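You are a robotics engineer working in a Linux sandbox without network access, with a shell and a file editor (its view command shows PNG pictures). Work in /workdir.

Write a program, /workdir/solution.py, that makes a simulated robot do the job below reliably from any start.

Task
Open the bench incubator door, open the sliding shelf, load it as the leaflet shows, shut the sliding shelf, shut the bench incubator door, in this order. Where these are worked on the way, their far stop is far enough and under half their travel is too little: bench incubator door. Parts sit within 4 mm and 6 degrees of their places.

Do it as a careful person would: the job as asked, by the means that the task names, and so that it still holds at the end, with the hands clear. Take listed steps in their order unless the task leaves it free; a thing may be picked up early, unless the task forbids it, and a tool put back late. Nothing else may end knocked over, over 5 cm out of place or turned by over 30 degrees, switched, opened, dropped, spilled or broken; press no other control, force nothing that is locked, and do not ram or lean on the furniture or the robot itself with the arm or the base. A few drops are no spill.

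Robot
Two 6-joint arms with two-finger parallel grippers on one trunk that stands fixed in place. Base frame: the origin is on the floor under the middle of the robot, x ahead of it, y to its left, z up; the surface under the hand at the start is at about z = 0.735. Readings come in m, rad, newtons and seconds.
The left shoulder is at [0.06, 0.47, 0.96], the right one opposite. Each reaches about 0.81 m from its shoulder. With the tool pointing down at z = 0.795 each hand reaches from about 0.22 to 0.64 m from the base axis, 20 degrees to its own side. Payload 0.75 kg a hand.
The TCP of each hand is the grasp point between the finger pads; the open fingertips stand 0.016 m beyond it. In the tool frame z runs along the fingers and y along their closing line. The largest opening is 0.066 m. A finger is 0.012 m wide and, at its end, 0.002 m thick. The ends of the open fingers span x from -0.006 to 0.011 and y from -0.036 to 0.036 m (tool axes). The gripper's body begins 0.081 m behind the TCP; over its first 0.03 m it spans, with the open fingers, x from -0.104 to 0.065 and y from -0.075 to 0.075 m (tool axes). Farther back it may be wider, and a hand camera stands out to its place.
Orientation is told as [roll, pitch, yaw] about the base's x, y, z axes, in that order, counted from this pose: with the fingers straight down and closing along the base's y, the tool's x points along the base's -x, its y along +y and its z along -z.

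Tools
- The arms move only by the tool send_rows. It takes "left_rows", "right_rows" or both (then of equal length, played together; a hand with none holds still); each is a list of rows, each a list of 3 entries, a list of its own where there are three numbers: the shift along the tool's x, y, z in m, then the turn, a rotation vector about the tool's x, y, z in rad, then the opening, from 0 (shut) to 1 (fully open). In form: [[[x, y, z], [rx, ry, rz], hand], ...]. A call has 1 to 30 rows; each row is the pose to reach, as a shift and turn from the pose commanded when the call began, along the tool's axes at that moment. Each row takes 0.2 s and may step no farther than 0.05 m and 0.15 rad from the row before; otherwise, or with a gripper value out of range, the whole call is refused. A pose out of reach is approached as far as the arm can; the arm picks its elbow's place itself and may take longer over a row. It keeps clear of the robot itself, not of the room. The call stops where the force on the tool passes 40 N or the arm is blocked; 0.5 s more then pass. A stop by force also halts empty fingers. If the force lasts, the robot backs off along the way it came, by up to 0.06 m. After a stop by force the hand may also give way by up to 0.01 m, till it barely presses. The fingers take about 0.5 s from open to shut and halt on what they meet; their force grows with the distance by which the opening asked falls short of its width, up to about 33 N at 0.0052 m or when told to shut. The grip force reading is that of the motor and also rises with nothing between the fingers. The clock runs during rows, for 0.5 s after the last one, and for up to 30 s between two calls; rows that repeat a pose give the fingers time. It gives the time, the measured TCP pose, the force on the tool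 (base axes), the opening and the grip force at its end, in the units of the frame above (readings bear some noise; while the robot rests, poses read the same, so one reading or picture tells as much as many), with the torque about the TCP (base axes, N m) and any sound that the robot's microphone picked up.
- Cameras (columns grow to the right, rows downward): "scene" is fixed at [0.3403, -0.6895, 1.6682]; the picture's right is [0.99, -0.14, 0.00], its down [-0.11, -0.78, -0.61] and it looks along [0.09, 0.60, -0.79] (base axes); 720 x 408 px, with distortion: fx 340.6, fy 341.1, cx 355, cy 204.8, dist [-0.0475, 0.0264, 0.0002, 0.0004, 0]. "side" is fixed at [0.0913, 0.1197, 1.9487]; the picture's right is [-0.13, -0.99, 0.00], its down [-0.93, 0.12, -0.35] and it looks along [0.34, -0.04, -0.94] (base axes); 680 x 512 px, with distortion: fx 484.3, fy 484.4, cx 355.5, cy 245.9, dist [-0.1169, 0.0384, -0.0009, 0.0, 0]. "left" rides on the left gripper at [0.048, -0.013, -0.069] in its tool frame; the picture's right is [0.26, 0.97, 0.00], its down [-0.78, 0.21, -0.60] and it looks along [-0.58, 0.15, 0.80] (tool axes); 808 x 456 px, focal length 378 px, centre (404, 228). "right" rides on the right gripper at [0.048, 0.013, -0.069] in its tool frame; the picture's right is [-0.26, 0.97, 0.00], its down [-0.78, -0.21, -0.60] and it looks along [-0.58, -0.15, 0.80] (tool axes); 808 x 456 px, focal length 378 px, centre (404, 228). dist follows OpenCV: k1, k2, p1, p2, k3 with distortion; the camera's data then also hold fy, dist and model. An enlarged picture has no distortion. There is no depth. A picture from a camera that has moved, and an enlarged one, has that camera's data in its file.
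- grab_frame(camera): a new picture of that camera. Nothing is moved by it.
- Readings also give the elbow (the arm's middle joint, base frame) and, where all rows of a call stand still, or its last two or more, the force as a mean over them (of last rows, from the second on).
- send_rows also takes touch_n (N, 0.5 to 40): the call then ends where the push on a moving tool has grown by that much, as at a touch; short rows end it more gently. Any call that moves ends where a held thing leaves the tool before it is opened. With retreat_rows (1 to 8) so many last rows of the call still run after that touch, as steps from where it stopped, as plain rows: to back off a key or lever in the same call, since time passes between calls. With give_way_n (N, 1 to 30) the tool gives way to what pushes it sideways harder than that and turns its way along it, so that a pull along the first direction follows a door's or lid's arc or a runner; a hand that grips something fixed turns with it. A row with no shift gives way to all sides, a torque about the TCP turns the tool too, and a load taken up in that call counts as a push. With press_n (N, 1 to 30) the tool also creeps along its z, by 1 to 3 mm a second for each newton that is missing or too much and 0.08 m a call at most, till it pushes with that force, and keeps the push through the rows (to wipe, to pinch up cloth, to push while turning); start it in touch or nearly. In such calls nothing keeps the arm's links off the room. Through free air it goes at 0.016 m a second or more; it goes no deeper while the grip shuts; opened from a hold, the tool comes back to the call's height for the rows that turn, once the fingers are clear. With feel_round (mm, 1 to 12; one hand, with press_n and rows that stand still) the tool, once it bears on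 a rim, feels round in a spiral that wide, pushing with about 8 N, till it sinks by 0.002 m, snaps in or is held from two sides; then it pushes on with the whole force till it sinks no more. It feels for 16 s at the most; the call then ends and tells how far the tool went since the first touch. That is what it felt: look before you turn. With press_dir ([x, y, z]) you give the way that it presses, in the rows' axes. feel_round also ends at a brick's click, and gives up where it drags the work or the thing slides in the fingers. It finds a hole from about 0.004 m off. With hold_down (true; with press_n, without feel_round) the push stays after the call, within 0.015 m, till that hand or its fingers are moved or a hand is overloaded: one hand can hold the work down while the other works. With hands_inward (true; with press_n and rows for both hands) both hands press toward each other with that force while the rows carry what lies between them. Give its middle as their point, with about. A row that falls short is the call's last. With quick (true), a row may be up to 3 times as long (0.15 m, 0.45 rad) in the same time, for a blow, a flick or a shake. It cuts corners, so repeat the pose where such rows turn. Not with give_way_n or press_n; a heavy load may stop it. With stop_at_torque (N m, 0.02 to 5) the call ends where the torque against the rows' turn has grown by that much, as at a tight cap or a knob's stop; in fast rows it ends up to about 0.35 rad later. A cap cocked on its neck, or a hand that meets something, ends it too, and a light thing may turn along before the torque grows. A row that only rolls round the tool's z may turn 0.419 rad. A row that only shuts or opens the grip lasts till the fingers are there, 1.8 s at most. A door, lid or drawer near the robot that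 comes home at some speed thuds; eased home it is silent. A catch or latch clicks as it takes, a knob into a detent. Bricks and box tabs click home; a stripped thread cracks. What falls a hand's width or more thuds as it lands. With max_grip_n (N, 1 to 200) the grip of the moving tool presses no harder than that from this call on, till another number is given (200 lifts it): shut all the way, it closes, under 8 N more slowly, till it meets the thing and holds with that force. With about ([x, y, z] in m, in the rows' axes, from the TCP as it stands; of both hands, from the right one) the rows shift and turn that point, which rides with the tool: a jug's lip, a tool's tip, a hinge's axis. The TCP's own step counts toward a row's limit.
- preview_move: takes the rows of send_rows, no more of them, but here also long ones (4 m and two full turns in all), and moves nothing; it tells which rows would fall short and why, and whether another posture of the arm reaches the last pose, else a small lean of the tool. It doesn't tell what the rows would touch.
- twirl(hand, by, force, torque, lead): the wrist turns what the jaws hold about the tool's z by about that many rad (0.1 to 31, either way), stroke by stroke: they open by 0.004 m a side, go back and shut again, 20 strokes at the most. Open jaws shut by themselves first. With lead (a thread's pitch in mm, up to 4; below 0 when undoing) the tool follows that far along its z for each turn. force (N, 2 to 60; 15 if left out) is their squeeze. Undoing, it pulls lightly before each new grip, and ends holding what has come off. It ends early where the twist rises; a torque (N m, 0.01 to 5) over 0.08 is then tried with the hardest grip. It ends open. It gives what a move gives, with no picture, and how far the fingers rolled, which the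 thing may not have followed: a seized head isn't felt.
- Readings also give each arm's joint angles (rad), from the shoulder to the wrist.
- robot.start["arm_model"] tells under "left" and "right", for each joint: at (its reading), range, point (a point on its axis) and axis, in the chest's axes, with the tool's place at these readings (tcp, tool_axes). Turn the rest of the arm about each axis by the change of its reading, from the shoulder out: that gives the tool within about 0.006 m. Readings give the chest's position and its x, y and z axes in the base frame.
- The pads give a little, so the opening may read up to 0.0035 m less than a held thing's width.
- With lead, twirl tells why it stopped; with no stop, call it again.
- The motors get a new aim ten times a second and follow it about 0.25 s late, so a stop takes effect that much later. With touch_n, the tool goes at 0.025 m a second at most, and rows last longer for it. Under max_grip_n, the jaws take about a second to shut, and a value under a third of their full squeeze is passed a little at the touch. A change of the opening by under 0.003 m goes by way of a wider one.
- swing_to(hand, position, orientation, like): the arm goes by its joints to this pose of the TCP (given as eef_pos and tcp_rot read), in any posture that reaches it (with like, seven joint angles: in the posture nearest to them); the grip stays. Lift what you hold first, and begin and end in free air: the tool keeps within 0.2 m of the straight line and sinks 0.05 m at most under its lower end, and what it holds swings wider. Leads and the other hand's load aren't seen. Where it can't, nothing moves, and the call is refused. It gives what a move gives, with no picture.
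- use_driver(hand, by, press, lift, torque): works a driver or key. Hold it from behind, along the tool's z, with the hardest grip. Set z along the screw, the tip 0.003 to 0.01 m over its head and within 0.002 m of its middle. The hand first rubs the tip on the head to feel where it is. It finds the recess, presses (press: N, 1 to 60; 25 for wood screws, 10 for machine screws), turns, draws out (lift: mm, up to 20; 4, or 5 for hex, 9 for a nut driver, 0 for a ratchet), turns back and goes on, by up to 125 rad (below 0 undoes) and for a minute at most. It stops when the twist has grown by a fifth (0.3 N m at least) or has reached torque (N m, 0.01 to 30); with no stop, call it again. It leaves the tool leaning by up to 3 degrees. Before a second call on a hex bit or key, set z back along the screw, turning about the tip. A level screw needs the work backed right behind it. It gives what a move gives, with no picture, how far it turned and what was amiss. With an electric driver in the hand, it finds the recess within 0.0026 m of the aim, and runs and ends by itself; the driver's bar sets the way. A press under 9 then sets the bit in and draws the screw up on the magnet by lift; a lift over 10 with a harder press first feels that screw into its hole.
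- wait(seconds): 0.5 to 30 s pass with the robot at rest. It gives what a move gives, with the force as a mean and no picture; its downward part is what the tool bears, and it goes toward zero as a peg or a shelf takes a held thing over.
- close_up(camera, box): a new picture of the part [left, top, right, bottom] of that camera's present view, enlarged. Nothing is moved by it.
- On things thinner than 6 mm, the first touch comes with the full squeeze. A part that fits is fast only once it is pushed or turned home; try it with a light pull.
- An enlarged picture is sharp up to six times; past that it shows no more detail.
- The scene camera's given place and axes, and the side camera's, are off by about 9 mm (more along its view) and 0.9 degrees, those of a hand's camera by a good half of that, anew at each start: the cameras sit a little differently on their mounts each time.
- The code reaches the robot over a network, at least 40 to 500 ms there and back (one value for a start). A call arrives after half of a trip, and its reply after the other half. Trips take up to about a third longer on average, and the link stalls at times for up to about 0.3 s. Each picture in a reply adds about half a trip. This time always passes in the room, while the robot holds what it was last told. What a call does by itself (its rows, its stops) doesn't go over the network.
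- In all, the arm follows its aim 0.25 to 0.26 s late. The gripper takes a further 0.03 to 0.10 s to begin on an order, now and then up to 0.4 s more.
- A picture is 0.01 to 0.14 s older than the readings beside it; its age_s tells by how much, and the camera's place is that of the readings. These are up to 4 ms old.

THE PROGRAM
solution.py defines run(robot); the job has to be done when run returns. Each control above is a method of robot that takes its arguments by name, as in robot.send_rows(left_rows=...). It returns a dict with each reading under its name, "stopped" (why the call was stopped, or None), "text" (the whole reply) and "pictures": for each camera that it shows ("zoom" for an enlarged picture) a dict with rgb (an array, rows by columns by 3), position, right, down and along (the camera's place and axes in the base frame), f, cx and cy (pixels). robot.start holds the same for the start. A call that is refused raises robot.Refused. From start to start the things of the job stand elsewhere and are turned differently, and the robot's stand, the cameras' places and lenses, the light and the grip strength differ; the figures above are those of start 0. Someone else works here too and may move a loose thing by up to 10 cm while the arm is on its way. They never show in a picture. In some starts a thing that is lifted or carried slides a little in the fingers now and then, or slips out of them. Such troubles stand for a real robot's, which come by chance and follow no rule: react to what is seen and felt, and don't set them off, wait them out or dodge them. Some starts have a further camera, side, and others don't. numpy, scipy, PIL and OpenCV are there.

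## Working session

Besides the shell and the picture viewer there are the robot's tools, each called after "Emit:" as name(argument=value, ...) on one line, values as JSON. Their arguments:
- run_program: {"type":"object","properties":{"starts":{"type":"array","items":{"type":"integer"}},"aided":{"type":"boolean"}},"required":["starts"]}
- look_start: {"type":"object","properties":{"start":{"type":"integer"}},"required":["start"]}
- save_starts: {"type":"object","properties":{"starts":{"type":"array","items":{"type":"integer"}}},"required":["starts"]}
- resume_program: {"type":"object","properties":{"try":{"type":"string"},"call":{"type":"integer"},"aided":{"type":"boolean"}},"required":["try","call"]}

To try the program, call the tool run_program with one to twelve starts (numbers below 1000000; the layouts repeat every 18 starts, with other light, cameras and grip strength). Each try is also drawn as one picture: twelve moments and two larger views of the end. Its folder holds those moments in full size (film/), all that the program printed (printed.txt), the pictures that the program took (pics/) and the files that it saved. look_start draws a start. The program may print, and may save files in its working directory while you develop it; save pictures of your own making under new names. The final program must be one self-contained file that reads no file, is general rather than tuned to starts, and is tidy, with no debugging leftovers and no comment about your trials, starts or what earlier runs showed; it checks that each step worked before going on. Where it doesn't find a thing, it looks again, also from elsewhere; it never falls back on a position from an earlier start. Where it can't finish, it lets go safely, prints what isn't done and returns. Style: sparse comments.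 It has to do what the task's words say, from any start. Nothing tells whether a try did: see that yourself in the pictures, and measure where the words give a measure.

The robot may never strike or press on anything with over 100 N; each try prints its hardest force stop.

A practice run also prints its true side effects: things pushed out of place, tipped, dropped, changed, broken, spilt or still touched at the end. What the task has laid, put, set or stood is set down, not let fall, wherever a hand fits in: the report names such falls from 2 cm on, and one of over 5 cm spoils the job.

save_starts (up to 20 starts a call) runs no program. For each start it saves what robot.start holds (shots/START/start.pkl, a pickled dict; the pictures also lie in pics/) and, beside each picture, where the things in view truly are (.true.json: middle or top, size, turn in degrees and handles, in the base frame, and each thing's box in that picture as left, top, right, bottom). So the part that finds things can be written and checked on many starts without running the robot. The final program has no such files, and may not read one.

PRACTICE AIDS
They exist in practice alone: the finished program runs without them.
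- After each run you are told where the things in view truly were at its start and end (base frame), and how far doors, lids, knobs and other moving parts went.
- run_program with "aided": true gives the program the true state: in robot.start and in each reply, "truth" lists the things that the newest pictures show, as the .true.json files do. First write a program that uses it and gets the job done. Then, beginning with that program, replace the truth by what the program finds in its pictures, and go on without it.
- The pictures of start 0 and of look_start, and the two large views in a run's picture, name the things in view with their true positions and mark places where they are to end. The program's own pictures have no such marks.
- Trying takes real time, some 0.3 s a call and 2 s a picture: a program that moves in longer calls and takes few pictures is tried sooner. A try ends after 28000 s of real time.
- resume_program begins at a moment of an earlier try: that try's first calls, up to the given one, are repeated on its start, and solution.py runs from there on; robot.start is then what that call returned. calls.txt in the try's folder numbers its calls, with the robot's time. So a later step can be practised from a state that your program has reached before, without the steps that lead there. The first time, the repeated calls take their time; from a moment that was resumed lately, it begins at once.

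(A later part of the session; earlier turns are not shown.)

View /workdir/v/scene0.png

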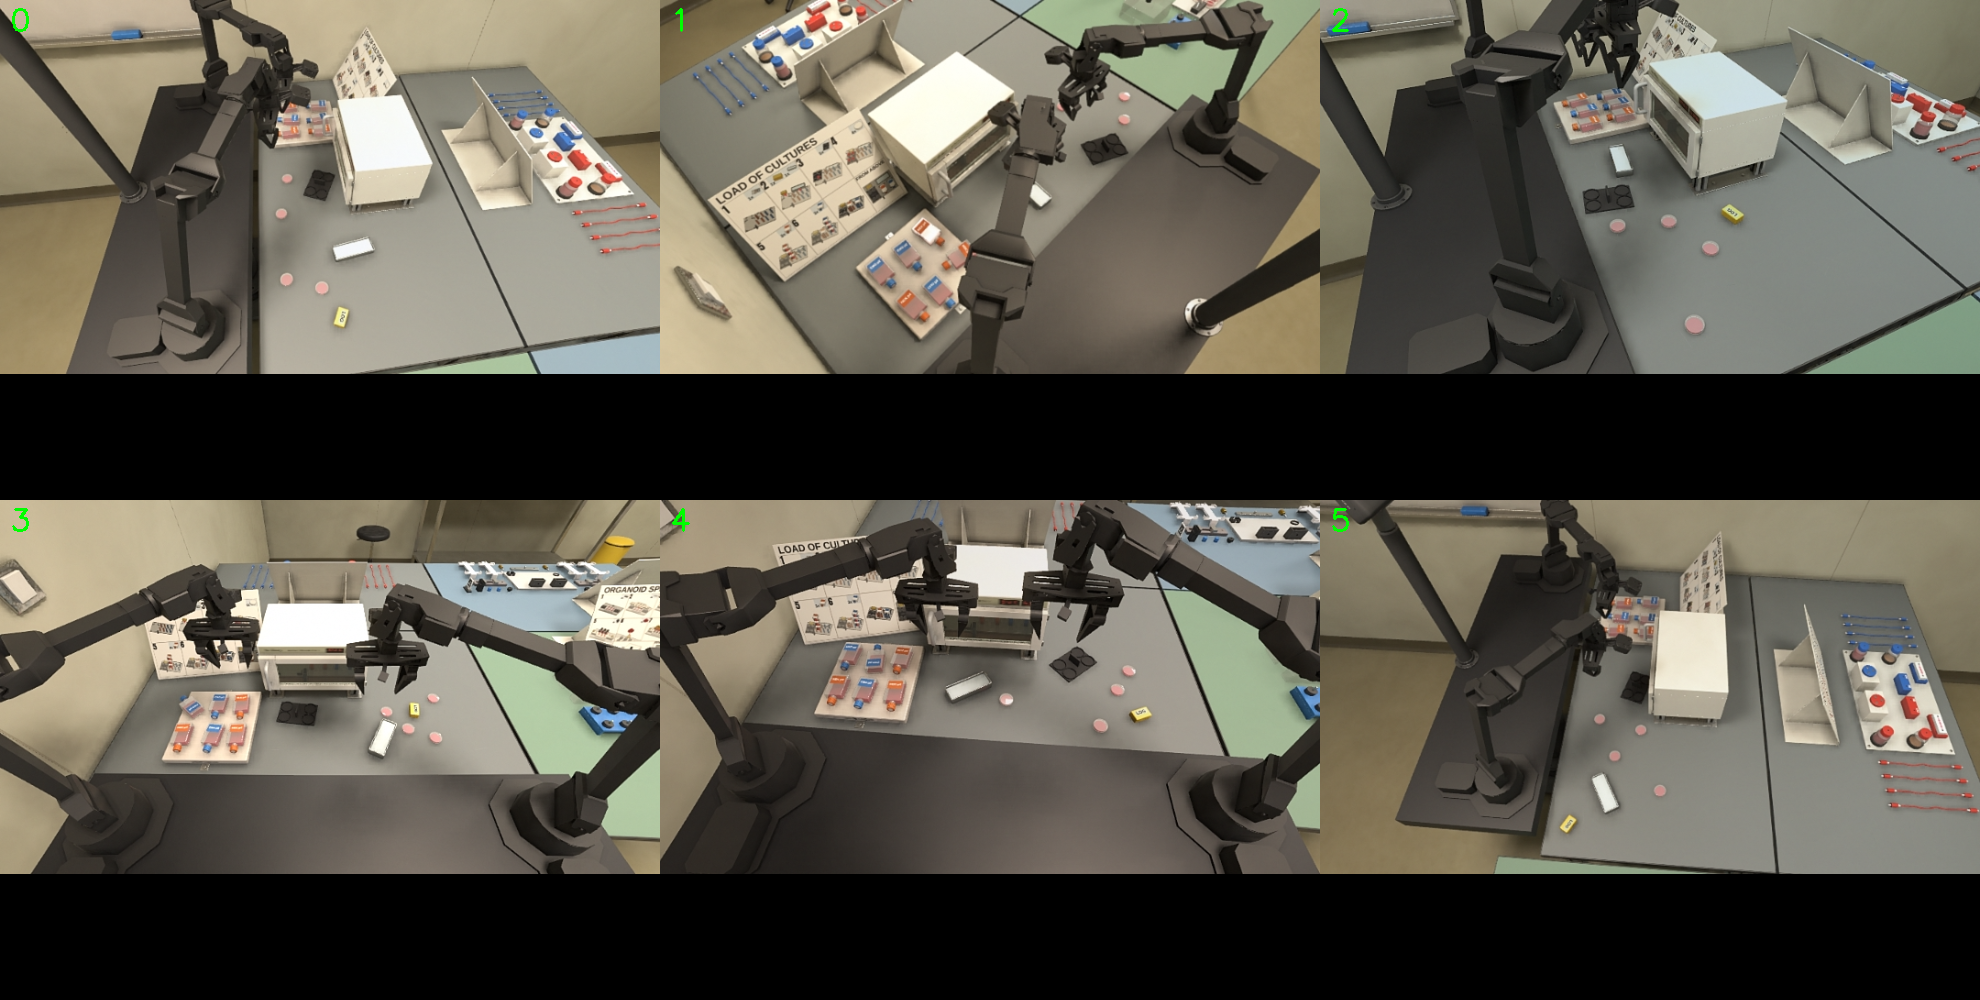

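View /workdir/v/scene1.png

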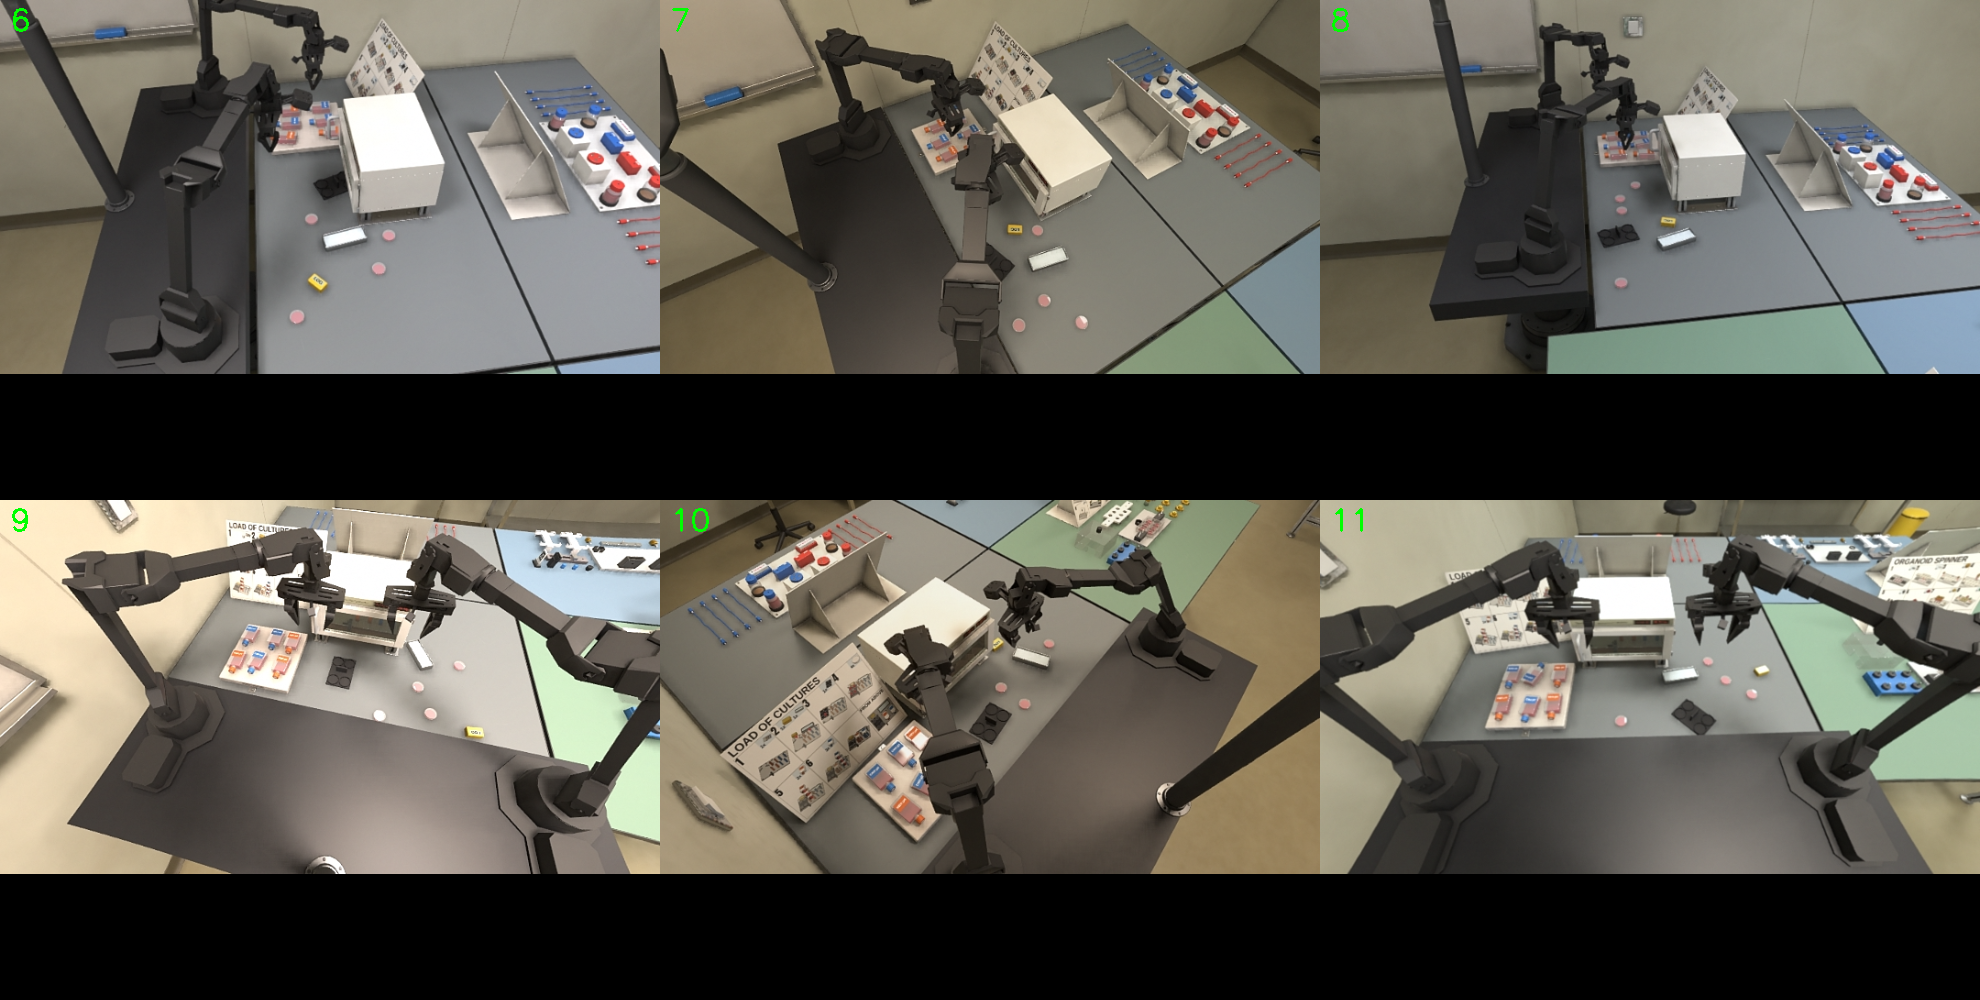

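View /workdir/v/scene2.png

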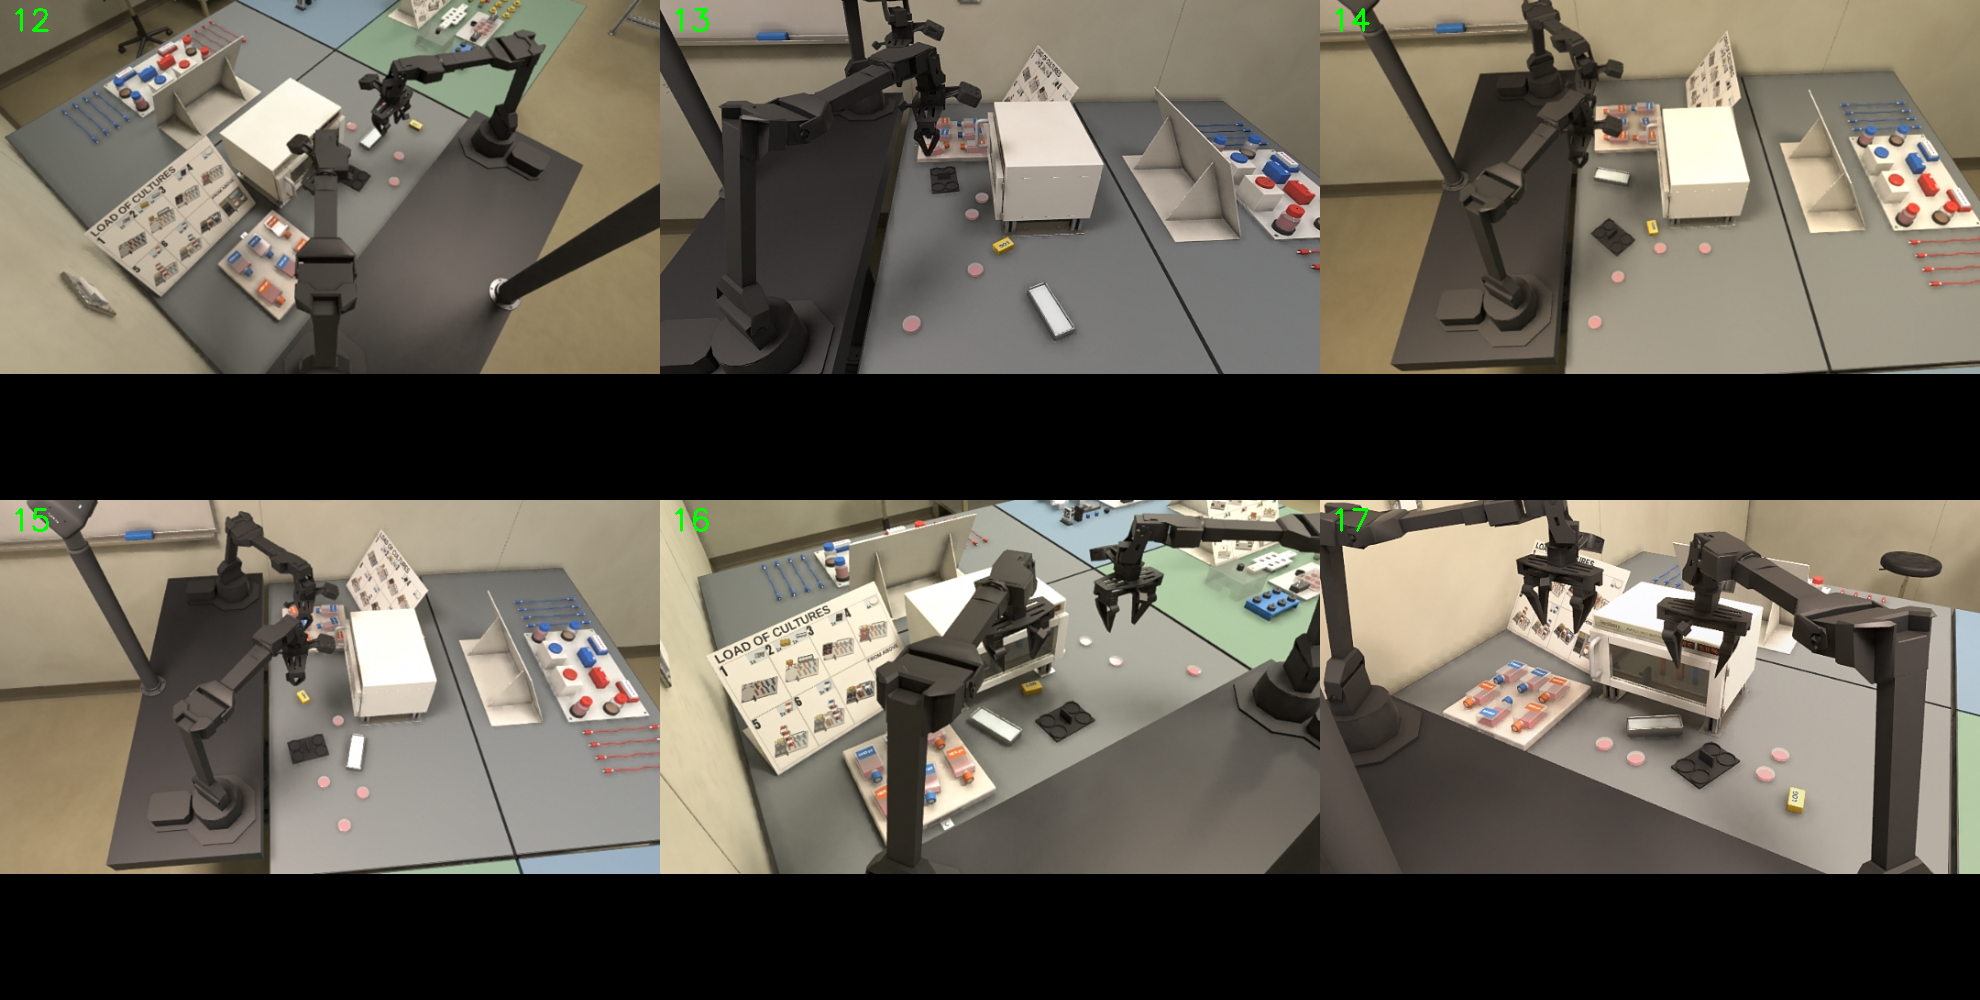

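View /workdir/v/side0.png

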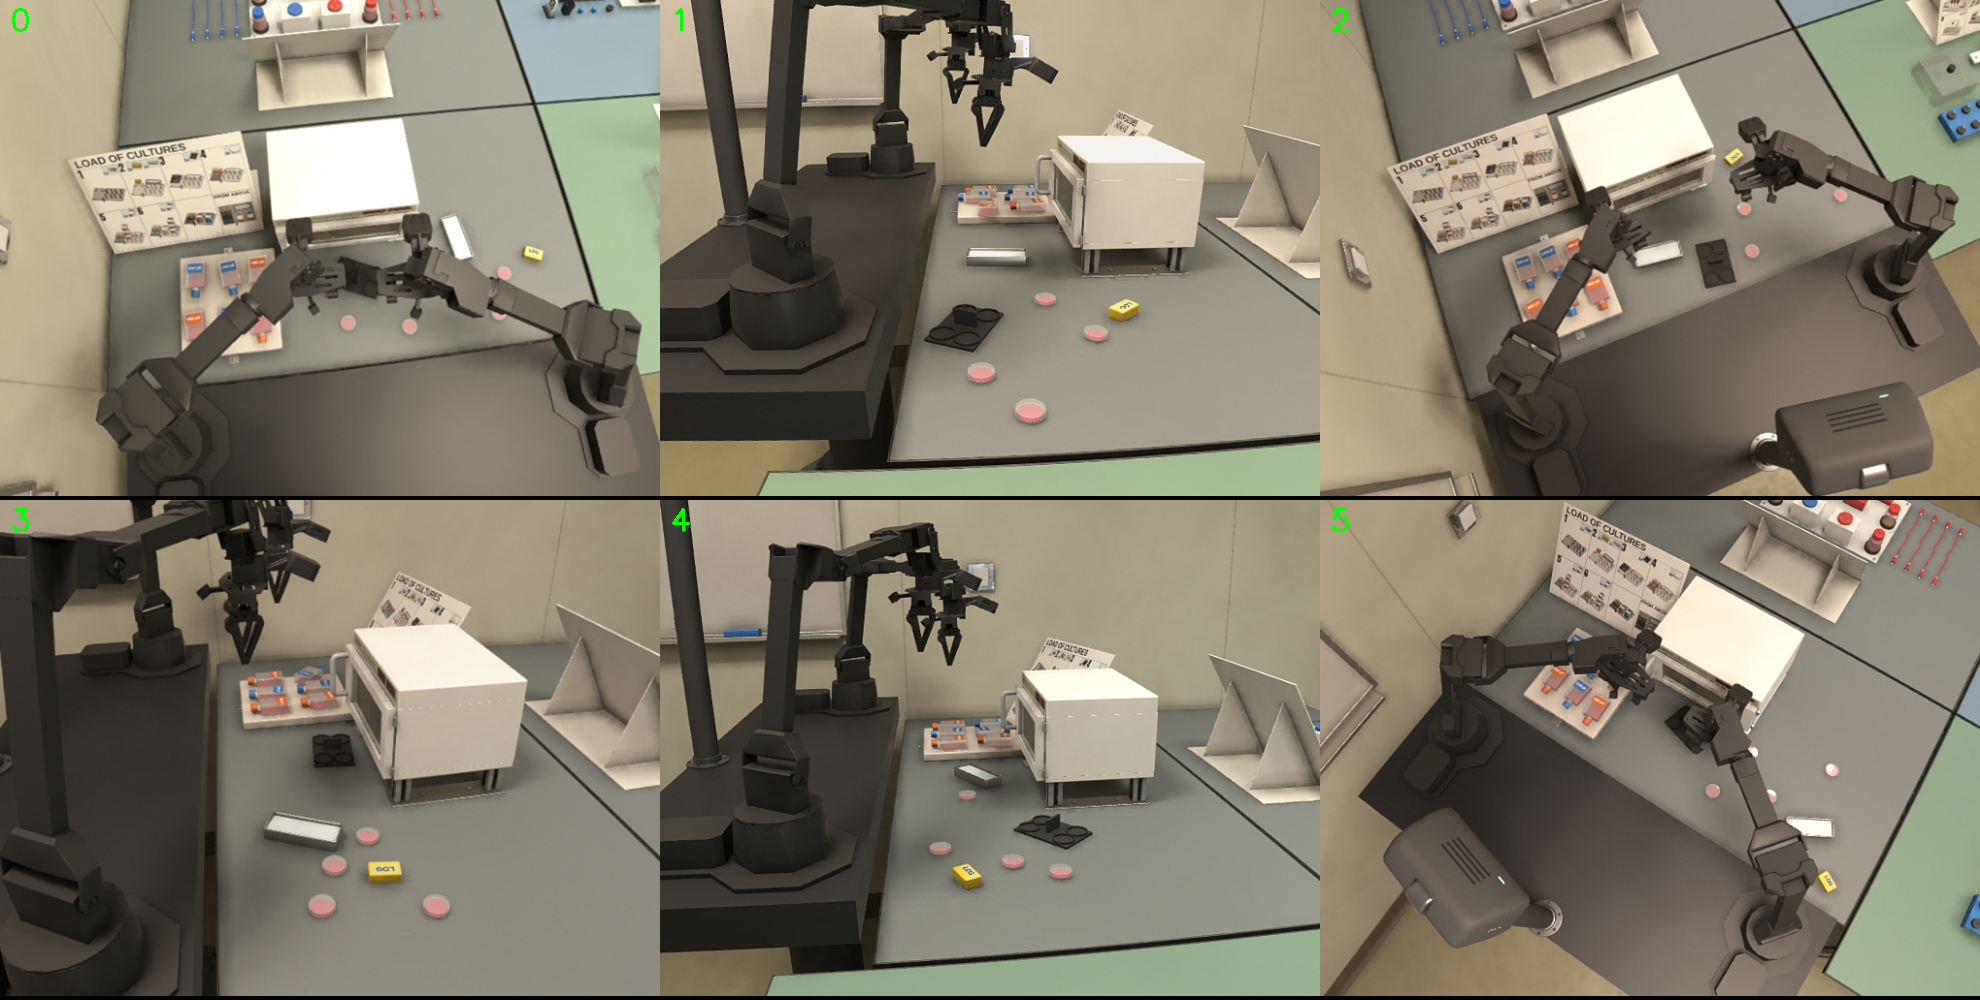

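```bash
cd /workdir; cat > tr.py <<'E'
import json,glob
def truth(s):
    out=[]
    for f in sorted(glob.glob(f'/workdir/shots/{s}/pics/*.true.json')):
        for t in json.load(open(f))['things']:
            if not any(o['name']==t['name'] and o['centre']==t['centre'] for o in out): out.append(t)
    return sorted(out,key=lambda t:t['name'])
E
python3 -c "
from tr import *
for s in range(18):
    T=truth(s)
    print('==',s)
    for t in T:
        if 'handles' in t: print('  ',t['name'][-5:],t['centre'],t['handles'],t['axis'],t.get('pivot'),t['shut_open'])
    print('  ',' '.join(f\"{t['name'][:6]}({t['centre'][0]:.2f},{t['centre'][1]:.2f},{t['yaw']:.0f})\" for t in T if 'handles' not in t), set(t['foot_top_z'][0] for t in T if 'handles' not in t))
print(set((t['name'],tuple(t.get('size',[]))) for s in range(18) for t in truth(s)))
"
```

```text
== 0
    door [0.498, 0.061, 0.871] [[0.458, 0.19, 0.88]] [0.0, 0.0, 1.0] [0.506, -0.12, 0.735] [0.0, 150.0]
   shelf [0.628, 0.047, 0.824] [[0.524, 0.081, 0.841]] [-1.0, 0.0, 0.0] None [0.0, 0.235]
   blue-c(0.33,0.37,-99) blue-c(0.46,0.45,-93) blue-c(0.45,0.36,-83) dish c(0.42,0.03,-25) orange(0.32,0.46,-87) orange(0.32,0.29,-87) orange(0.45,0.28,-90) small (0.27,-0.09,65) small (0.38,-0.36,80) small (0.30,0.07,87) small (0.28,-0.32,25) temper(0.42,-0.46,-116) wick p(0.49,-0.25,-172) {0.759, 0.735}
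== 1
    door [0.498, 0.061, 0.871] [[0.458, 0.19, 0.88]] [0.0, 0.0, 1.0] [0.506, -0.12, 0.735] [0.0, 150.0]
   shelf [0.628, 0.047, 0.824] [[0.524, 0.081, 0.841]] [-1.0, 0.0, 0.0] None [0.0, 0.235]
   blue-c(0.30,0.38,-91) blue-c(0.45,0.46,-92) blue-c(0.44,0.38,-95) dish c(0.28,-0.30,-25) orange(0.32,0.45,-87) orange(0.34,0.28,172) orange(0.45,0.29,-83) small (0.49,-0.35,-1) small (0.36,-0.53,38) small (0.30,-0.44,26) small (0.42,-0.22,45) temper(0.55,-0.28,-143) wick p(0.35,-0.02,-5) {0.759, 0.735}
== 2
    door [0.498, 0.011, 0.871] [[0.458, 0.14, 0.88]] [0.0, 0.0, 1.0] [0.506, -0.17, 0.735] [0.0, 150.0]
   shelf [0.628, -0.003, 0.824] [[0.524, 0.031, 0.841]] [-1.0, 0.0, 0.0] None [0.0, 0.235]
   blue-c(0.34,0.32,-88) blue-c(0.45,0.39,-93) blue-c(0.45,0.32,-86) dish c(0.29,-0.09,-100) orange(0.33,0.40,-82) orange(0.32,0.23,-88) orange(0.44,0.25,-88) small (0.40,-0.23,145) small (0.33,-0.51,159) small (0.28,-0.20,67) small (0.46,-0.35,34) temper(0.56,-0.27,107) wick p(0.37,0.05,82) {0.759, 0.735}
== 3
    door [0.498, 0.061, 0.871] [[0.458, 0.19, 0.88]] [0.0, 0.0, 1.0] [0.506, -0.12, 0.735] [0.0, 150.0]
   shelf [0.628, 0.047, 0.824] [[0.524, 0.081, 0.841]] [-1.0, 0.0, 0.0] None [0.0, 0.235]
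   blue-c(0.32,0.36,-96) blue-c(0.45,0.47,140) blue-c(0.45,0.37,-91) dish c(0.44,0.11,173) orange(0.32,0.45,-87) orange(0.32,0.28,-88) orange(0.45,0.29,-84) small (0.38,-0.25,-3) small (0.51,-0.37,-63) small (0.34,-0.34,66) small (0.45,-0.19,176) temper(0.45,-0.29,170) wick p(0.34,-0.17,-27) {0.759, 0.735}
== 4
    door [0.498, 0.061, 0.871] [[0.458, 0.19, 0.88]] [0.0, 0.0, 1.0] [0.506, -0.12, 0.735] [0.0, 150.0]
   shelf [0.628, 0.047, 0.824] [[0.524, 0.081, 0.841]] [-1.0, 0.0, 0.0] None [0.0, 0.235]
   blue-c(0.32,0.37,-94) blue-c(0.45,0.46,-92) blue-c(0.45,0.37,99) dish c(0.51,-0.23,42) orange(0.33,0.45,-90) orange(0.32,0.28,-88) orange(0.45,0.29,-93) small (0.35,-0.03,-68) small (0.41,-0.35,-27) small (0.29,-0.28,-40) small (0.49,-0.40,15) temper(0.33,-0.40,-68) wick p(0.38,0.09,-58) {0.759, 0.735}
== 5
    door [0.498, 0.011, 0.871] [[0.458, 0.14, 0.88]] [0.0, 0.0, 1.0] [0.506, -0.17, 0.735] [0.0, 150.0]
   shelf [0.628, -0.003, 0.824] [[0.524, 0.031, 0.841]] [-1.0, 0.0, 0.0] None [0.0, 0.235]
   blue-c(0.33,0.31,-94) blue-c(0.45,0.41,-92) blue-c(0.45,0.31,-92) dish c(0.44,-0.02,164) orange(0.34,0.39,-90) orange(0.32,0.23,-88) orange(0.45,0.23,-90) small (0.39,-0.31,-38) small (0.47,-0.20,-27) small (0.31,-0.17,-2) small (0.55,-0.42,103) temper(0.27,-0.55,-120) wick p(0.37,-0.44,119) {0.759, 0.735}
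== 6
    door [0.498, 0.061, 0.871] [[0.458, 0.19, 0.88]] [0.0, 0.0, 1.0] [0.506, -0.12, 0.735] [0.0, 150.0]
   shelf [0.628, 0.047, 0.824] [[0.524, 0.081, 0.841]] [-1.0, 0.0, 0.0] None [0.0, 0.235]
   blue-c(0.32,0.37,-94) blue-c(0.45,0.45,-93) blue-c(0.45,0.37,-86) dish c(0.46,0.06,-71) leafle(0.71,0.47,-82) orange(0.33,0.45,-93) orange(0.30,0.29,-102) orange(0.48,0.30,-95) small (0.37,-0.07,-3) small (0.54,-0.28,65) small (0.59,-0.17,-50) small (0.30,-0.40,-136) temper(0.36,-0.31,-48) wick p(0.46,-0.17,-171) {0.759, 0.735}
== 7
    door [0.498, 0.061, 0.871] [[0.458, 0.19, 0.88]] [0.0, 0.0, 1.0] [0.506, -0.12, 0.735] [0.0, 150.0]
   shelf [0.628, 0.047, 0.824] [[0.524, 0.081, 0.841]] [-1.0, 0.0, 0.0] None [0.0, 0.235]
   blue-c(0.32,0.36,-88) blue-c(0.46,0.47,173) blue-c(0.46,0.35,-89) dish c(0.28,-0.17,-160) orange(0.35,0.45,-90) orange(0.33,0.29,-86) orange(0.45,0.28,-90) small (0.43,-0.47,166) small (0.26,-0.38,90) small (0.37,-0.36,-48) small (0.48,-0.14,168) temper(0.41,-0.10,150) wick p(0.45,-0.25,170) {0.759, 0.735}
== 8
    door [0.498, 0.011, 0.871] [[0.458, 0.14, 0.88]] [0.0, 0.0, 1.0] [0.506, -0.17, 0.735] [0.0, 150.0]
   shelf [0.628, -0.003, 0.824] [[0.524, 0.031, 0.841]] [-1.0, 0.0, 0.0] None [0.0, 0.235]
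   blue-c(0.33,0.31,-92) blue-c(0.44,0.39,-92) blue-c(0.44,0.31,-79) dish c(0.29,-0.26,-77) orange(0.32,0.40,-87) orange(0.32,0.23,-88) orange(0.45,0.23,-94) small (0.38,0.04,-61) small (0.28,-0.49,-117) small (0.32,-0.05,170) small (0.31,-0.12,1) temper(0.47,-0.22,161) wick p(0.48,-0.32,-162) {0.759, 0.735}
== 9
    door [0.498, 0.061, 0.871] [[0.458, 0.19, 0.88]] [0.0, 0.0, 1.0] [0.506, -0.12, 0.735] [0.0, 150.0]
   shelf [0.628, 0.047, 0.824] [[0.524, 0.081, 0.841]] [-1.0, 0.0, 0.0] None [0.0, 0.235]
   blue-c(0.34,0.38,-95) blue-c(0.45,0.46,-92) blue-c(0.46,0.35,-91) dish c(0.39,0.08,-91) orange(0.32,0.45,-87) orange(0.34,0.29,-93) orange(0.45,0.28,-90) small (0.24,-0.07,-37) small (0.51,-0.34,112) small (0.38,-0.19,-79) small (0.29,-0.24,175) temper(0.25,-0.37,97) wick p(0.53,-0.19,28) {0.759, 0.735}
== 10
    door [0.498, 0.061, 0.871] [[0.458, 0.19, 0.88]] [0.0, 0.0, 1.0] [0.506, -0.12, 0.735] [0.0, 150.0]
   shelf [0.628, 0.047, 0.824] [[0.524, 0.081, 0.841]] [-1.0, 0.0, 0.0] None [0.0, 0.235]
   blue-c(0.33,0.37,-75) blue-c(0.45,0.44,-91) blue-c(0.46,0.35,-89) dish c(0.34,0.09,-172) leafle(0.64,0.46,-86) orange(0.32,0.45,-87) orange(0.32,0.28,-88) orange(0.45,0.28,-90) small (0.29,-0.04,-20) small (0.60,-0.41,14) small (0.39,-0.04,-65) small (0.38,-0.30,-33) temper(0.52,-0.17,84) wick p(0.39,-0.20,19) {0.759, 0.735}
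== 11
    door [0.498, 0.061, 0.871] [[0.458, 0.19, 0.88]] [0.0, 0.0, 1.0] [0.506, -0.12, 0.735] [0.0, 150.0]
   shelf [0.628, 0.047, 0.824] [[0.524, 0.081, 0.841]] [-1.0, 0.0, 0.0] None [0.0, 0.235]
   blue-c(0.31,0.36,-97) blue-c(0.45,0.46,-92) blue-c(0.46,0.38,67) dish c(0.29,-0.18,135) orange(0.32,0.45,-87) orange(0.32,0.28,-88) orange(0.45,0.28,-90) small (0.53,-0.27,-4) small (0.28,0.06,-166) small (0.37,-0.40,108) small (0.44,-0.32,-14) temper(0.48,-0.47,108) wick p(0.46,-0.15,100) {0.759, 0.735}
== 12
    door [0.498, 0.011, 0.871] [[0.458, 0.14, 0.88]] [0.0, 0.0, 1.0] [0.506, -0.17, 0.735] [0.0, 150.0]
   shelf [0.628, -0.003, 0.824] [[0.524, 0.031, 0.841]] [-1.0, 0.0, 0.0] None [0.0, 0.235]
   blue-c(0.33,0.31,-84) blue-c(0.46,0.40,-94) blue-c(0.45,0.32,-89) dish c(0.41,-0.10,96) orange(0.32,0.40,-87) orange(0.32,0.23,-88) orange(0.45,0.23,-90) small (0.31,-0.29,-148) small (0.26,-0.18,-15) small (0.55,-0.30,9) small (0.52,-0.50,55) temper(0.34,-0.47,2) wick p(0.44,-0.30,89) {0.759, 0.735}
== 13
    door [0.498, 0.061, 0.871] [[0.458, 0.19, 0.88]] [0.0, 0.0, 1.0] [0.506, -0.12, 0.735] [0.0, 150.0]
   shelf [0.628, 0.047, 0.824] [[0.524, 0.081, 0.841]] [-1.0, 0.0, 0.0] None [0.0, 0.235]
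   blue-c(0.32,0.37,-95) blue-c(0.44,0.45,-94) blue-c(0.44,0.37,-84) dish c(0.35,0.14,-174) orange(0.32,0.45,-86) orange(0.32,0.28,116) orange(0.45,0.28,-90) small (0.43,-0.03,11) small (0.29,-0.37,-44) small (0.43,-0.23,31) small (0.47,0.04,8) temper(0.51,-0.16,-151) wick p(0.59,-0.35,-71) {0.759, 0.735}
== 14
    door [0.498, 0.011, 0.871] [[0.458, 0.14, 0.88]] [0.0, 0.0, 1.0] [0.506, -0.17, 0.735] [0.0, 150.0]
   shelf [0.628, -0.003, 0.824] [[0.524, 0.031, 0.841]] [-1.0, 0.0, 0.0] None [0.0, 0.235]
   blue-c(0.34,0.32,-97) blue-c(0.45,0.41,-92) blue-c(0.49,0.32,99) dish c(0.32,-0.19,-137) orange(0.34,0.40,-89) orange(0.34,0.24,-93) orange(0.45,0.23,-90) small (0.62,-0.25,62) small (0.34,-0.34,-34) small (0.27,-0.48,-34) small (0.48,-0.24,-107) temper(0.46,-0.17,-82) wick p(0.32,0.06,164) {0.759, 0.735}
== 15
    door [0.498, 0.011, 0.871] [[0.458, 0.14, 0.88]] [0.0, 0.0, 1.0] [0.506, -0.17, 0.735] [0.0, 150.0]
   shelf [0.628, -0.003, 0.824] [[0.524, 0.031, 0.841]] [-1.0, 0.0, 0.0] None [0.0, 0.235]
   blue-c(0.32,0.32,-94) blue-c(0.45,0.40,-93) blue-c(0.45,0.32,-78) dish c(0.33,-0.24,-79) orange(0.33,0.41,106) orange(0.32,0.23,-88) orange(0.46,0.24,-88) small (0.49,-0.42,-63) small (0.37,-0.37,-126) small (0.42,-0.52,0) small (0.44,-0.14,171) temper(0.32,-0.03,-64) wick p(0.49,-0.27,75) {0.759, 0.735}
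== 16
    door [0.498, 0.011, 0.871] [[0.458, 0.14, 0.88]] [0.0, 0.0, 1.0] [0.506, -0.17, 0.735] [0.0, 150.0]
   shelf [0.628, -0.003, 0.824] [[0.524, 0.031, 0.841]] [-1.0, 0.0, 0.0] None [0.0, 0.235]
   blue-c(0.33,0.32,-106) blue-c(0.44,0.41,-91) blue-c(0.45,0.33,-84) dish c(0.35,-0.07,-177) orange(0.32,0.40,-87) orange(0.34,0.23,-96) orange(0.45,0.24,-94) small (0.57,-0.33,-36) small (0.58,-0.23,-50) small (0.46,-0.34,146) small (0.31,-0.50,104) temper(0.48,-0.06,-102) wick p(0.42,0.10,-160) {0.759, 0.735}Traceback (most recent call last):
  File "<string>", line 4, in <module>
    T=truth(s)
  File "/workdir/tr.py", line 6, in truth
    if not any(o['name']==t['name'] and o['centre']==t['centre'] for o in out): out.append(t)
           ~~~^^^^^^^^^^^^^^^^^^^^^^^^^^^^^^^^^^^^^^^^^^^^^^^^^^^^^^^^^^^^^^^^
  File "/workdir/tr.py", line 6, in <genexpr>
    if not any(o['name']==t['name'] and o['centre']==t['centre'] for o in out): out.append(t)
                                        ~^^^^^^^^^^
KeyError: 'centre'
```

```bash
cd /workdir; grep -o '{"name": "[^"]*", "top[^}]*}' shots/17/pics/*.true.json; cat > solution.py <<'E'
import numpy as np, cv2, sys, os, time
def run(robot):
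    print(sys.version, os.getcwd(), os.cpu_count(), dir(robot))
    r = robot.close_up(camera="scene", box=[45,110,275,310])
    print(r.keys(), r["text"], {k:(v if k!='rgb' else v.shape) for k,v in r["pictures"]["zoom"].items()})
    for b in ([55,170,175,260],[130,115,250,205],[90,220,210,310],[165,160,285,250]):
        r = robot.close_up(camera="scene", box=b)
        print(r["text"], {k:(v if k!='rgb' else v.shape) for k,v in r["pictures"]["zoom"].items()})
E
```

```text
shots/17/pics/000_left.true.json:{"name": "deck of the sliding shelf", "top": [0.632, 0.05, 0.823], "size": [0.26, 0.18], "yaw": -90.0}
shots/17/pics/000_right.true.json:{"name": "deck of the sliding shelf", "top": [0.632, 0.05, 0.823], "size": [0.26, 0.18], "yaw": -90.0}
shots/17/pics/000_scene.true.json:{"name": "deck of the sliding shelf", "top": [0.632, 0.05, 0.823], "size": [0.26, 0.18], "yaw": -90.0}
shots/17/pics/000_side.true.json:{"name": "deck of the sliding shelf", "top": [0.632, 0.05, 0.823], "size": [0.26, 0.18], "yaw": -90.0}
```

Emit:
run_program(starts=[1], aided=true)

```text
start 1: the program ran to its end; ended at 1 s after 5 calls; force stops 0; side effects: none; picture: runs/002_start1/film.png
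truly, at the start (base frame, m): bench incubator door middle [0.498, 0.061, 0.871], turned to 0.0 degrees (shut 0.0, open 150.0); sliding shelf middle [0.628, 0.047, 0.824], slid to 0.0 (shut 0.0, open 0.235); orange-capped flask middle [0.324, 0.454, 0.772], turned -87.0 degrees; blue-capped flask middle [0.302, 0.383, 0.772], turned -91.0 degrees; orange-capped flask middle [0.34, 0.283, 0.772], turned 172.0 degrees; blue-capped flask middle [0.452, 0.455, 0.772], turned -92.0 degrees; blue-capped flask middle [0.437, 0.375, 0.772], turned -95.0 degrees; orange-capped flask middle [0.446, 0.291, 0.772], turned -83.0 degrees; dish carrier middle [0.278, -0.304, 0.752], turned -25.0 degrees; small culture dish middle [0.486, -0.347, 0.741], turned -1.0 degrees; small culture dish middle [0.36, -0.529, 0.741], turned 38.0 degrees; small culture dish middle [0.3, -0.443, 0.741], turned 26.0 degrees; small culture dish middle [0.423, -0.22, 0.741], turned 45.0 degrees; wick pan middle [0.346, -0.022, 0.747], turned -5.0 degrees; temperature logger middle [0.552, -0.279, 0.745], turned -143.0 degrees
truly, at the end (base frame, m): bench incubator door middle [0.498, 0.061, 0.871], turned to 0.0 degrees (shut 0.0, open 150.0); sliding shelf middle [0.628, 0.047, 0.824], slid to 0.0 (shut 0.0, open 0.235); orange-capped flask middle [0.324, 0.454, 0.772], turned -87.0 degrees; blue-capped flask middle [0.302, 0.383, 0.772], turned -91.0 degrees; orange-capped flask middle [0.34, 0.283, 0.772], turned 172.0 degrees; blue-capped flask middle [0.452, 0.455, 0.772], turned -92.0 degrees; blue-capped flask middle [0.437, 0.375, 0.772], turned -95.0 degrees; orange-capped flask middle [0.446, 0.291, 0.772], turned -83.0 degrees; dish carrier middle [0.278, -0.304, 0.752], turned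 -25.0 degrees; small culture dish middle [0.486, -0.347, 0.741], turned -1.0 degrees; small culture dish middle [0.36, -0.529, 0.741], turned 38.0 degrees; small culture dish middle [0.3, -0.443, 0.741], turned 26.0 degrees; small culture dish middle [0.423, -0.22, 0.741], turned 45.0 degrees; wick pan middle [0.346, -0.022, 0.747], turned -5.0 degrees; temperature logger middle [0.552, -0.279, 0.745], turned -143.0 degrees
truly, parts that move: bench incubator door turns from 0 (shut) to 150 (open) degrees: 0 at the start, 0 to 0 on the way, 0 at the end; sliding shelf slides from 0 (shut) to 235 (open) mm: 0 at the start, 0 to 0 on the way, 0 at the end
3.13.15 (main, Aug  5 2026, 12:25:43) [GCC 15.3.0] /workdir/runs/002_start1 2 ['Refused', '__class__', '__delattr__', '__dict__', '__dir__', '__doc__', '__eq__', '__firstlineno__', '__format__', '__ge__', '__getattr__', '__getattribute__', '__getstate__', '__gt__', '__hash__', '__init__', '__init_subclass__', '__le__', '__lt__', '__module__', '__ne__', '__new__', '__reduce__', '__reduce_ex__', '__repr__', '__setattr__', '__sizeof__', '__static_attributes__', '__str__', '__subclasshook__', '__weakref__', '_answer', '_n', 'start']
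dict_keys(['stopped', 'text', '2.02 times; it has an f, cx and cy of its own', 'truth', 'pictures']) 2.02 times; it has an f, cx and cy of its own {'position': array([-0.0106,  0.5109,  1.8454]), 'right': array([-0.7112, -0.7029,  0.    ]), 'down': array([-0.6099,  0.6171, -0.4973]), 'along': array([ 0.3496, -0.3537, -0.8676]), 'f': 933.9, 'cx': 758.7, 'cy': 195.0, 'age_s': 0.043, 'rgb': (411, 720, 3)}
4.50 times; it has an f, cx and cy of its own {'position': array([-0.0106,  0.5109,  1.8454]), 'right': array([-0.7112, -0.7029,  0.    ]), 'down': array([-0.6099,  0.6171, -0.4973]), 'along': array([ 0.3496, -0.3537, -0.8676]), 'f': 2079.2, 'cx': 1455.0, 'cy': 159.0, 'age_s': 0.072, 'rgb': (411, 720, 3)}
4.52 times; it has an f, cx and cy of its own {'position': array([-0.0106,  0.5109,  1.8454]), 'right': array([-0.7112, -0.7029,  0.    ]), 'down': array([-0.6099,  0.6171, -0.4973]), 'along': array([ 0.3496, -0.3537, -0.8676]), 'f': 2088.8, 'cx': 1113.1, 'cy': 410.6, 'age_s': 0.082, 'rgb': (411, 720, 3)}
4.50 times; it has an f, cx and cy of its own {'position': array([-0.0106,  0.5109,  1.8454]), 'right': array([-0.7112, -0.7029,  0.    ]), 'down': array([-0.6099,  0.6171, -0.4973]), 'along': array([ 0.3496, -0.3537, -0.8676]), 'f': 2079.2, 'cx': 1293.8, 'cy': -68.7, 'age_s': 0.101, 'rgb': (411, 720, 3)}
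4.54 times; it has an f, cx and cy of its own {'position': array([-0.0106,  0.5109,  1.8454]), 'right': array([-0.7112, -0.7029,  0.    ]), 'down': array([-0.6099,  0.6171, -0.4973]), 'along': array([ 0.3496, -0.3537, -0.8676]), 'f': 2096.5, 'cx': 954.1, 'cy': 204.9, 'age_s': 0.043, 'rgb': (411, 720, 3)}
```

```bash
cd /workdir; ls runs/002_start1 runs/002_start1/*/; cat > mont.py <<'E'
import sys, cv2, numpy as np, os
# usage: mont.py out cols scale files...
out, cols, sc = sys.argv[1], int(sys.argv[2]), float(sys.argv[3])
fs = sys.argv[4:]
ims=[cv2.imread(f) for f in fs]
ims=[cv2.resize(i,None,fx=sc,fy=sc,interpolation=cv2.INTER_AREA if sc<1 else cv2.INTER_CUBIC) for i in ims]
h=max(i.shape[0] for i in ims); w=max(i.shape[1] for i in ims)
rows=(len(ims)+cols-1)//cols
M=np.zeros((rows*h,cols*w,3),np.uint8)
for k,(i,f) in enumerate(zip(ims,fs)):
    cv2.putText(i,os.path.basename(f)[:-4],(4,14),0,0.45,(0,255,0),1)
    M[k//cols*h:k//cols*h+i.shape[0],k%cols*w:k%cols*w+i.shape[1]]=i
cv2.imwrite(out,M)
E
python3 mont.py v/a.png 2 1.3 $(ls runs/002_start1/pics/*zoom.png | tail -4)
```

```text
runs/002_start1:
calls.txt
film
film.png
pics
printed.txt
solution.py

runs/002_start1/film/:
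00_0s.png
01_0s.png
02_0s.png
03_0s.png
04_0s.png
05_0s.png
06_1s.png
07_1s.png
08_1s.png
09_1s.png
10_1s.png
11_1s.png

runs/002_start1/pics/:
000_left.json
000_left.png
000_right.json
000_right.png
000_scene.json
000_scene.png
000_side.json
000_side.png
001_zoom.json
001_zoom.png
002_zoom.json
002_zoom.png
003_zoom.json
003_zoom.png
004_zoom.json
004_zoom.png
005_zoom.json
005_zoom.png
```

View /workdir/v/a.png

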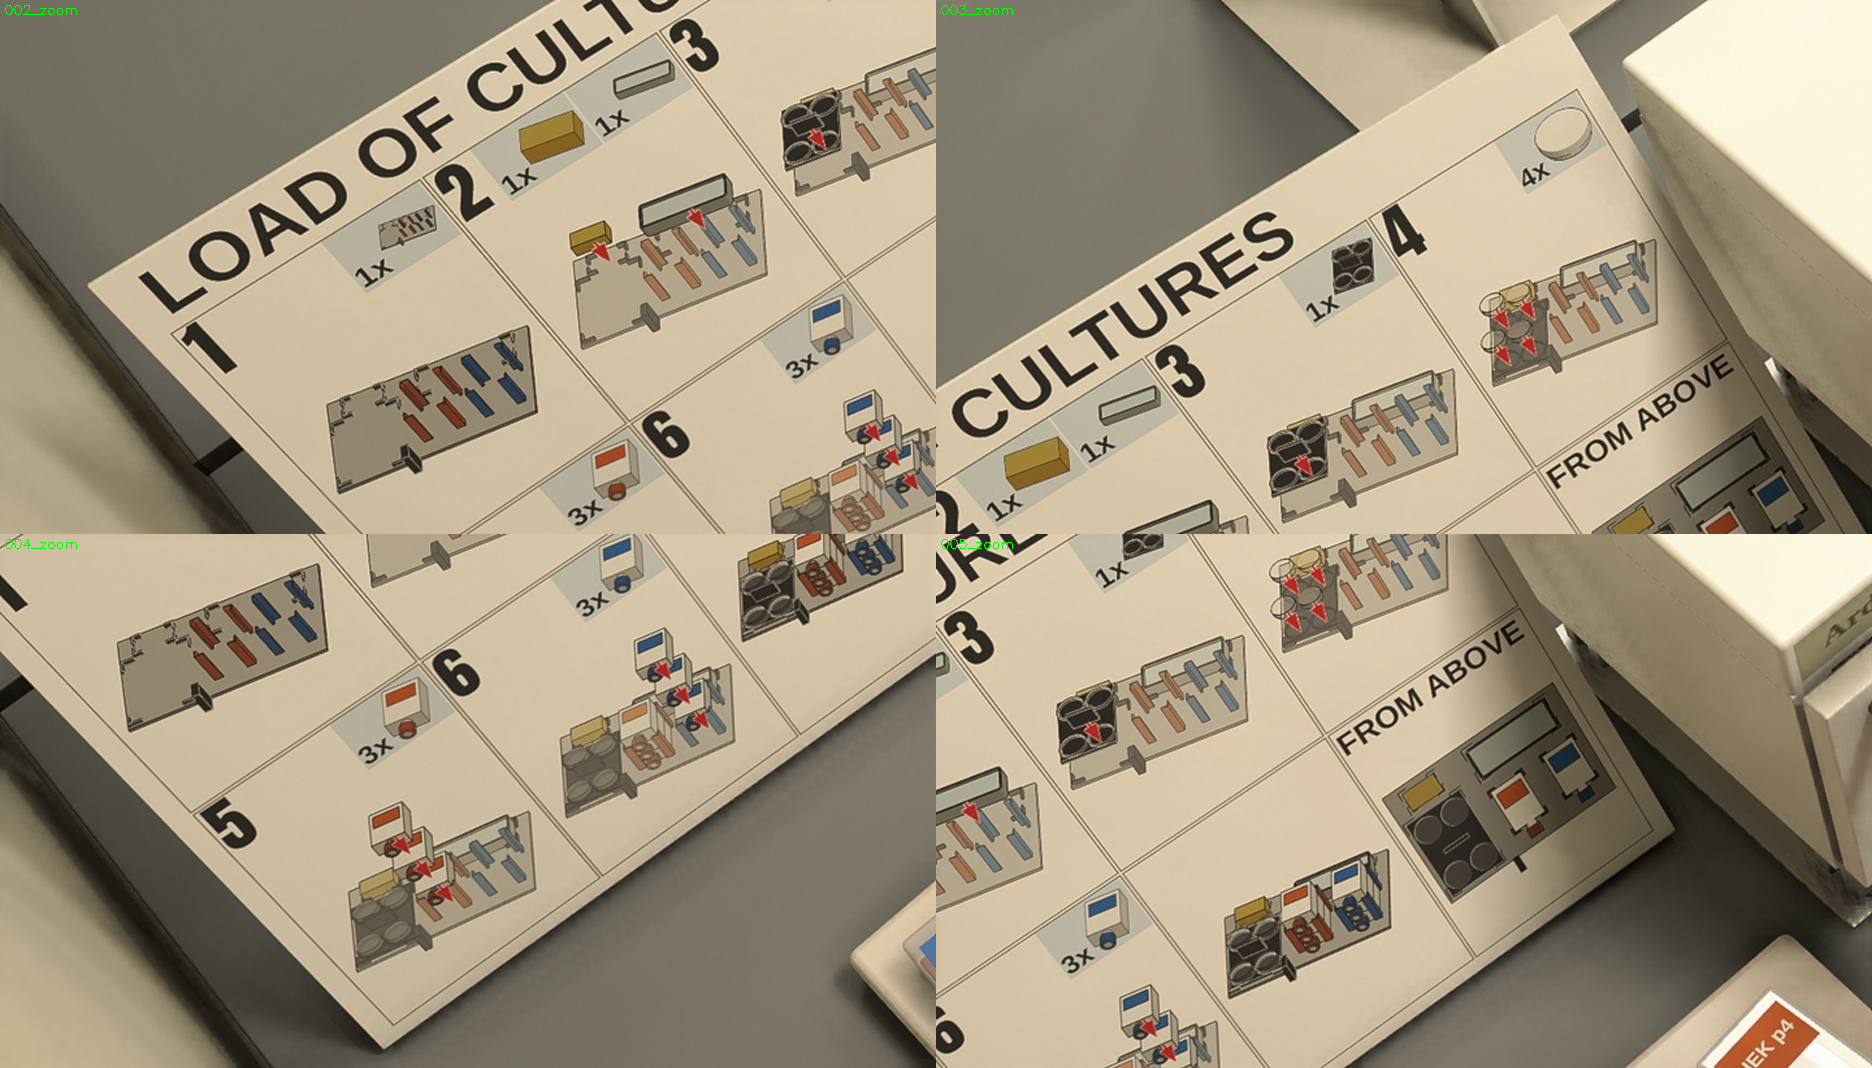

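```bash
cd /workdir
cat > solution.py <<'E'
import numpy as np, cv2, sys, os, time, pickle
def run(robot):
    L=[]
    def c(name, show=True, **k):
        t=time.time()
        try: r=getattr(robot,name)(**k)
        except robot.Refused as e:
            print(name,'REFUSED',e); return
        L.append((name,k,r))
        if show: print('>>',name,round(time.time()-t,2),list(r.get('pictures',{})),r['text'])
        return r
    c('preview_move',left_rows=[[[0,0,0],[0,0,0],1]])
    c('preview_move',left_rows=[[[-0.9,0,0],[0,0,0],1]])
    r=c('swing_to',hand='left',position=[0.42,0.40,1.02],orientation=[0,-0.4,0])
    print(list(r))
    c('grab_frame',camera='left')
    r=c('send_rows',left_rows=[[[0,0,-0.01],[0,0,0],0]])
    print(list(r))
    c('grab_frame',False,camera='left')
    c('close_up',False,camera='left',box=[303,120,505,234])
    pickle.dump(L,open('log.pkl','wb'))
E
```

```text
(no output)
```

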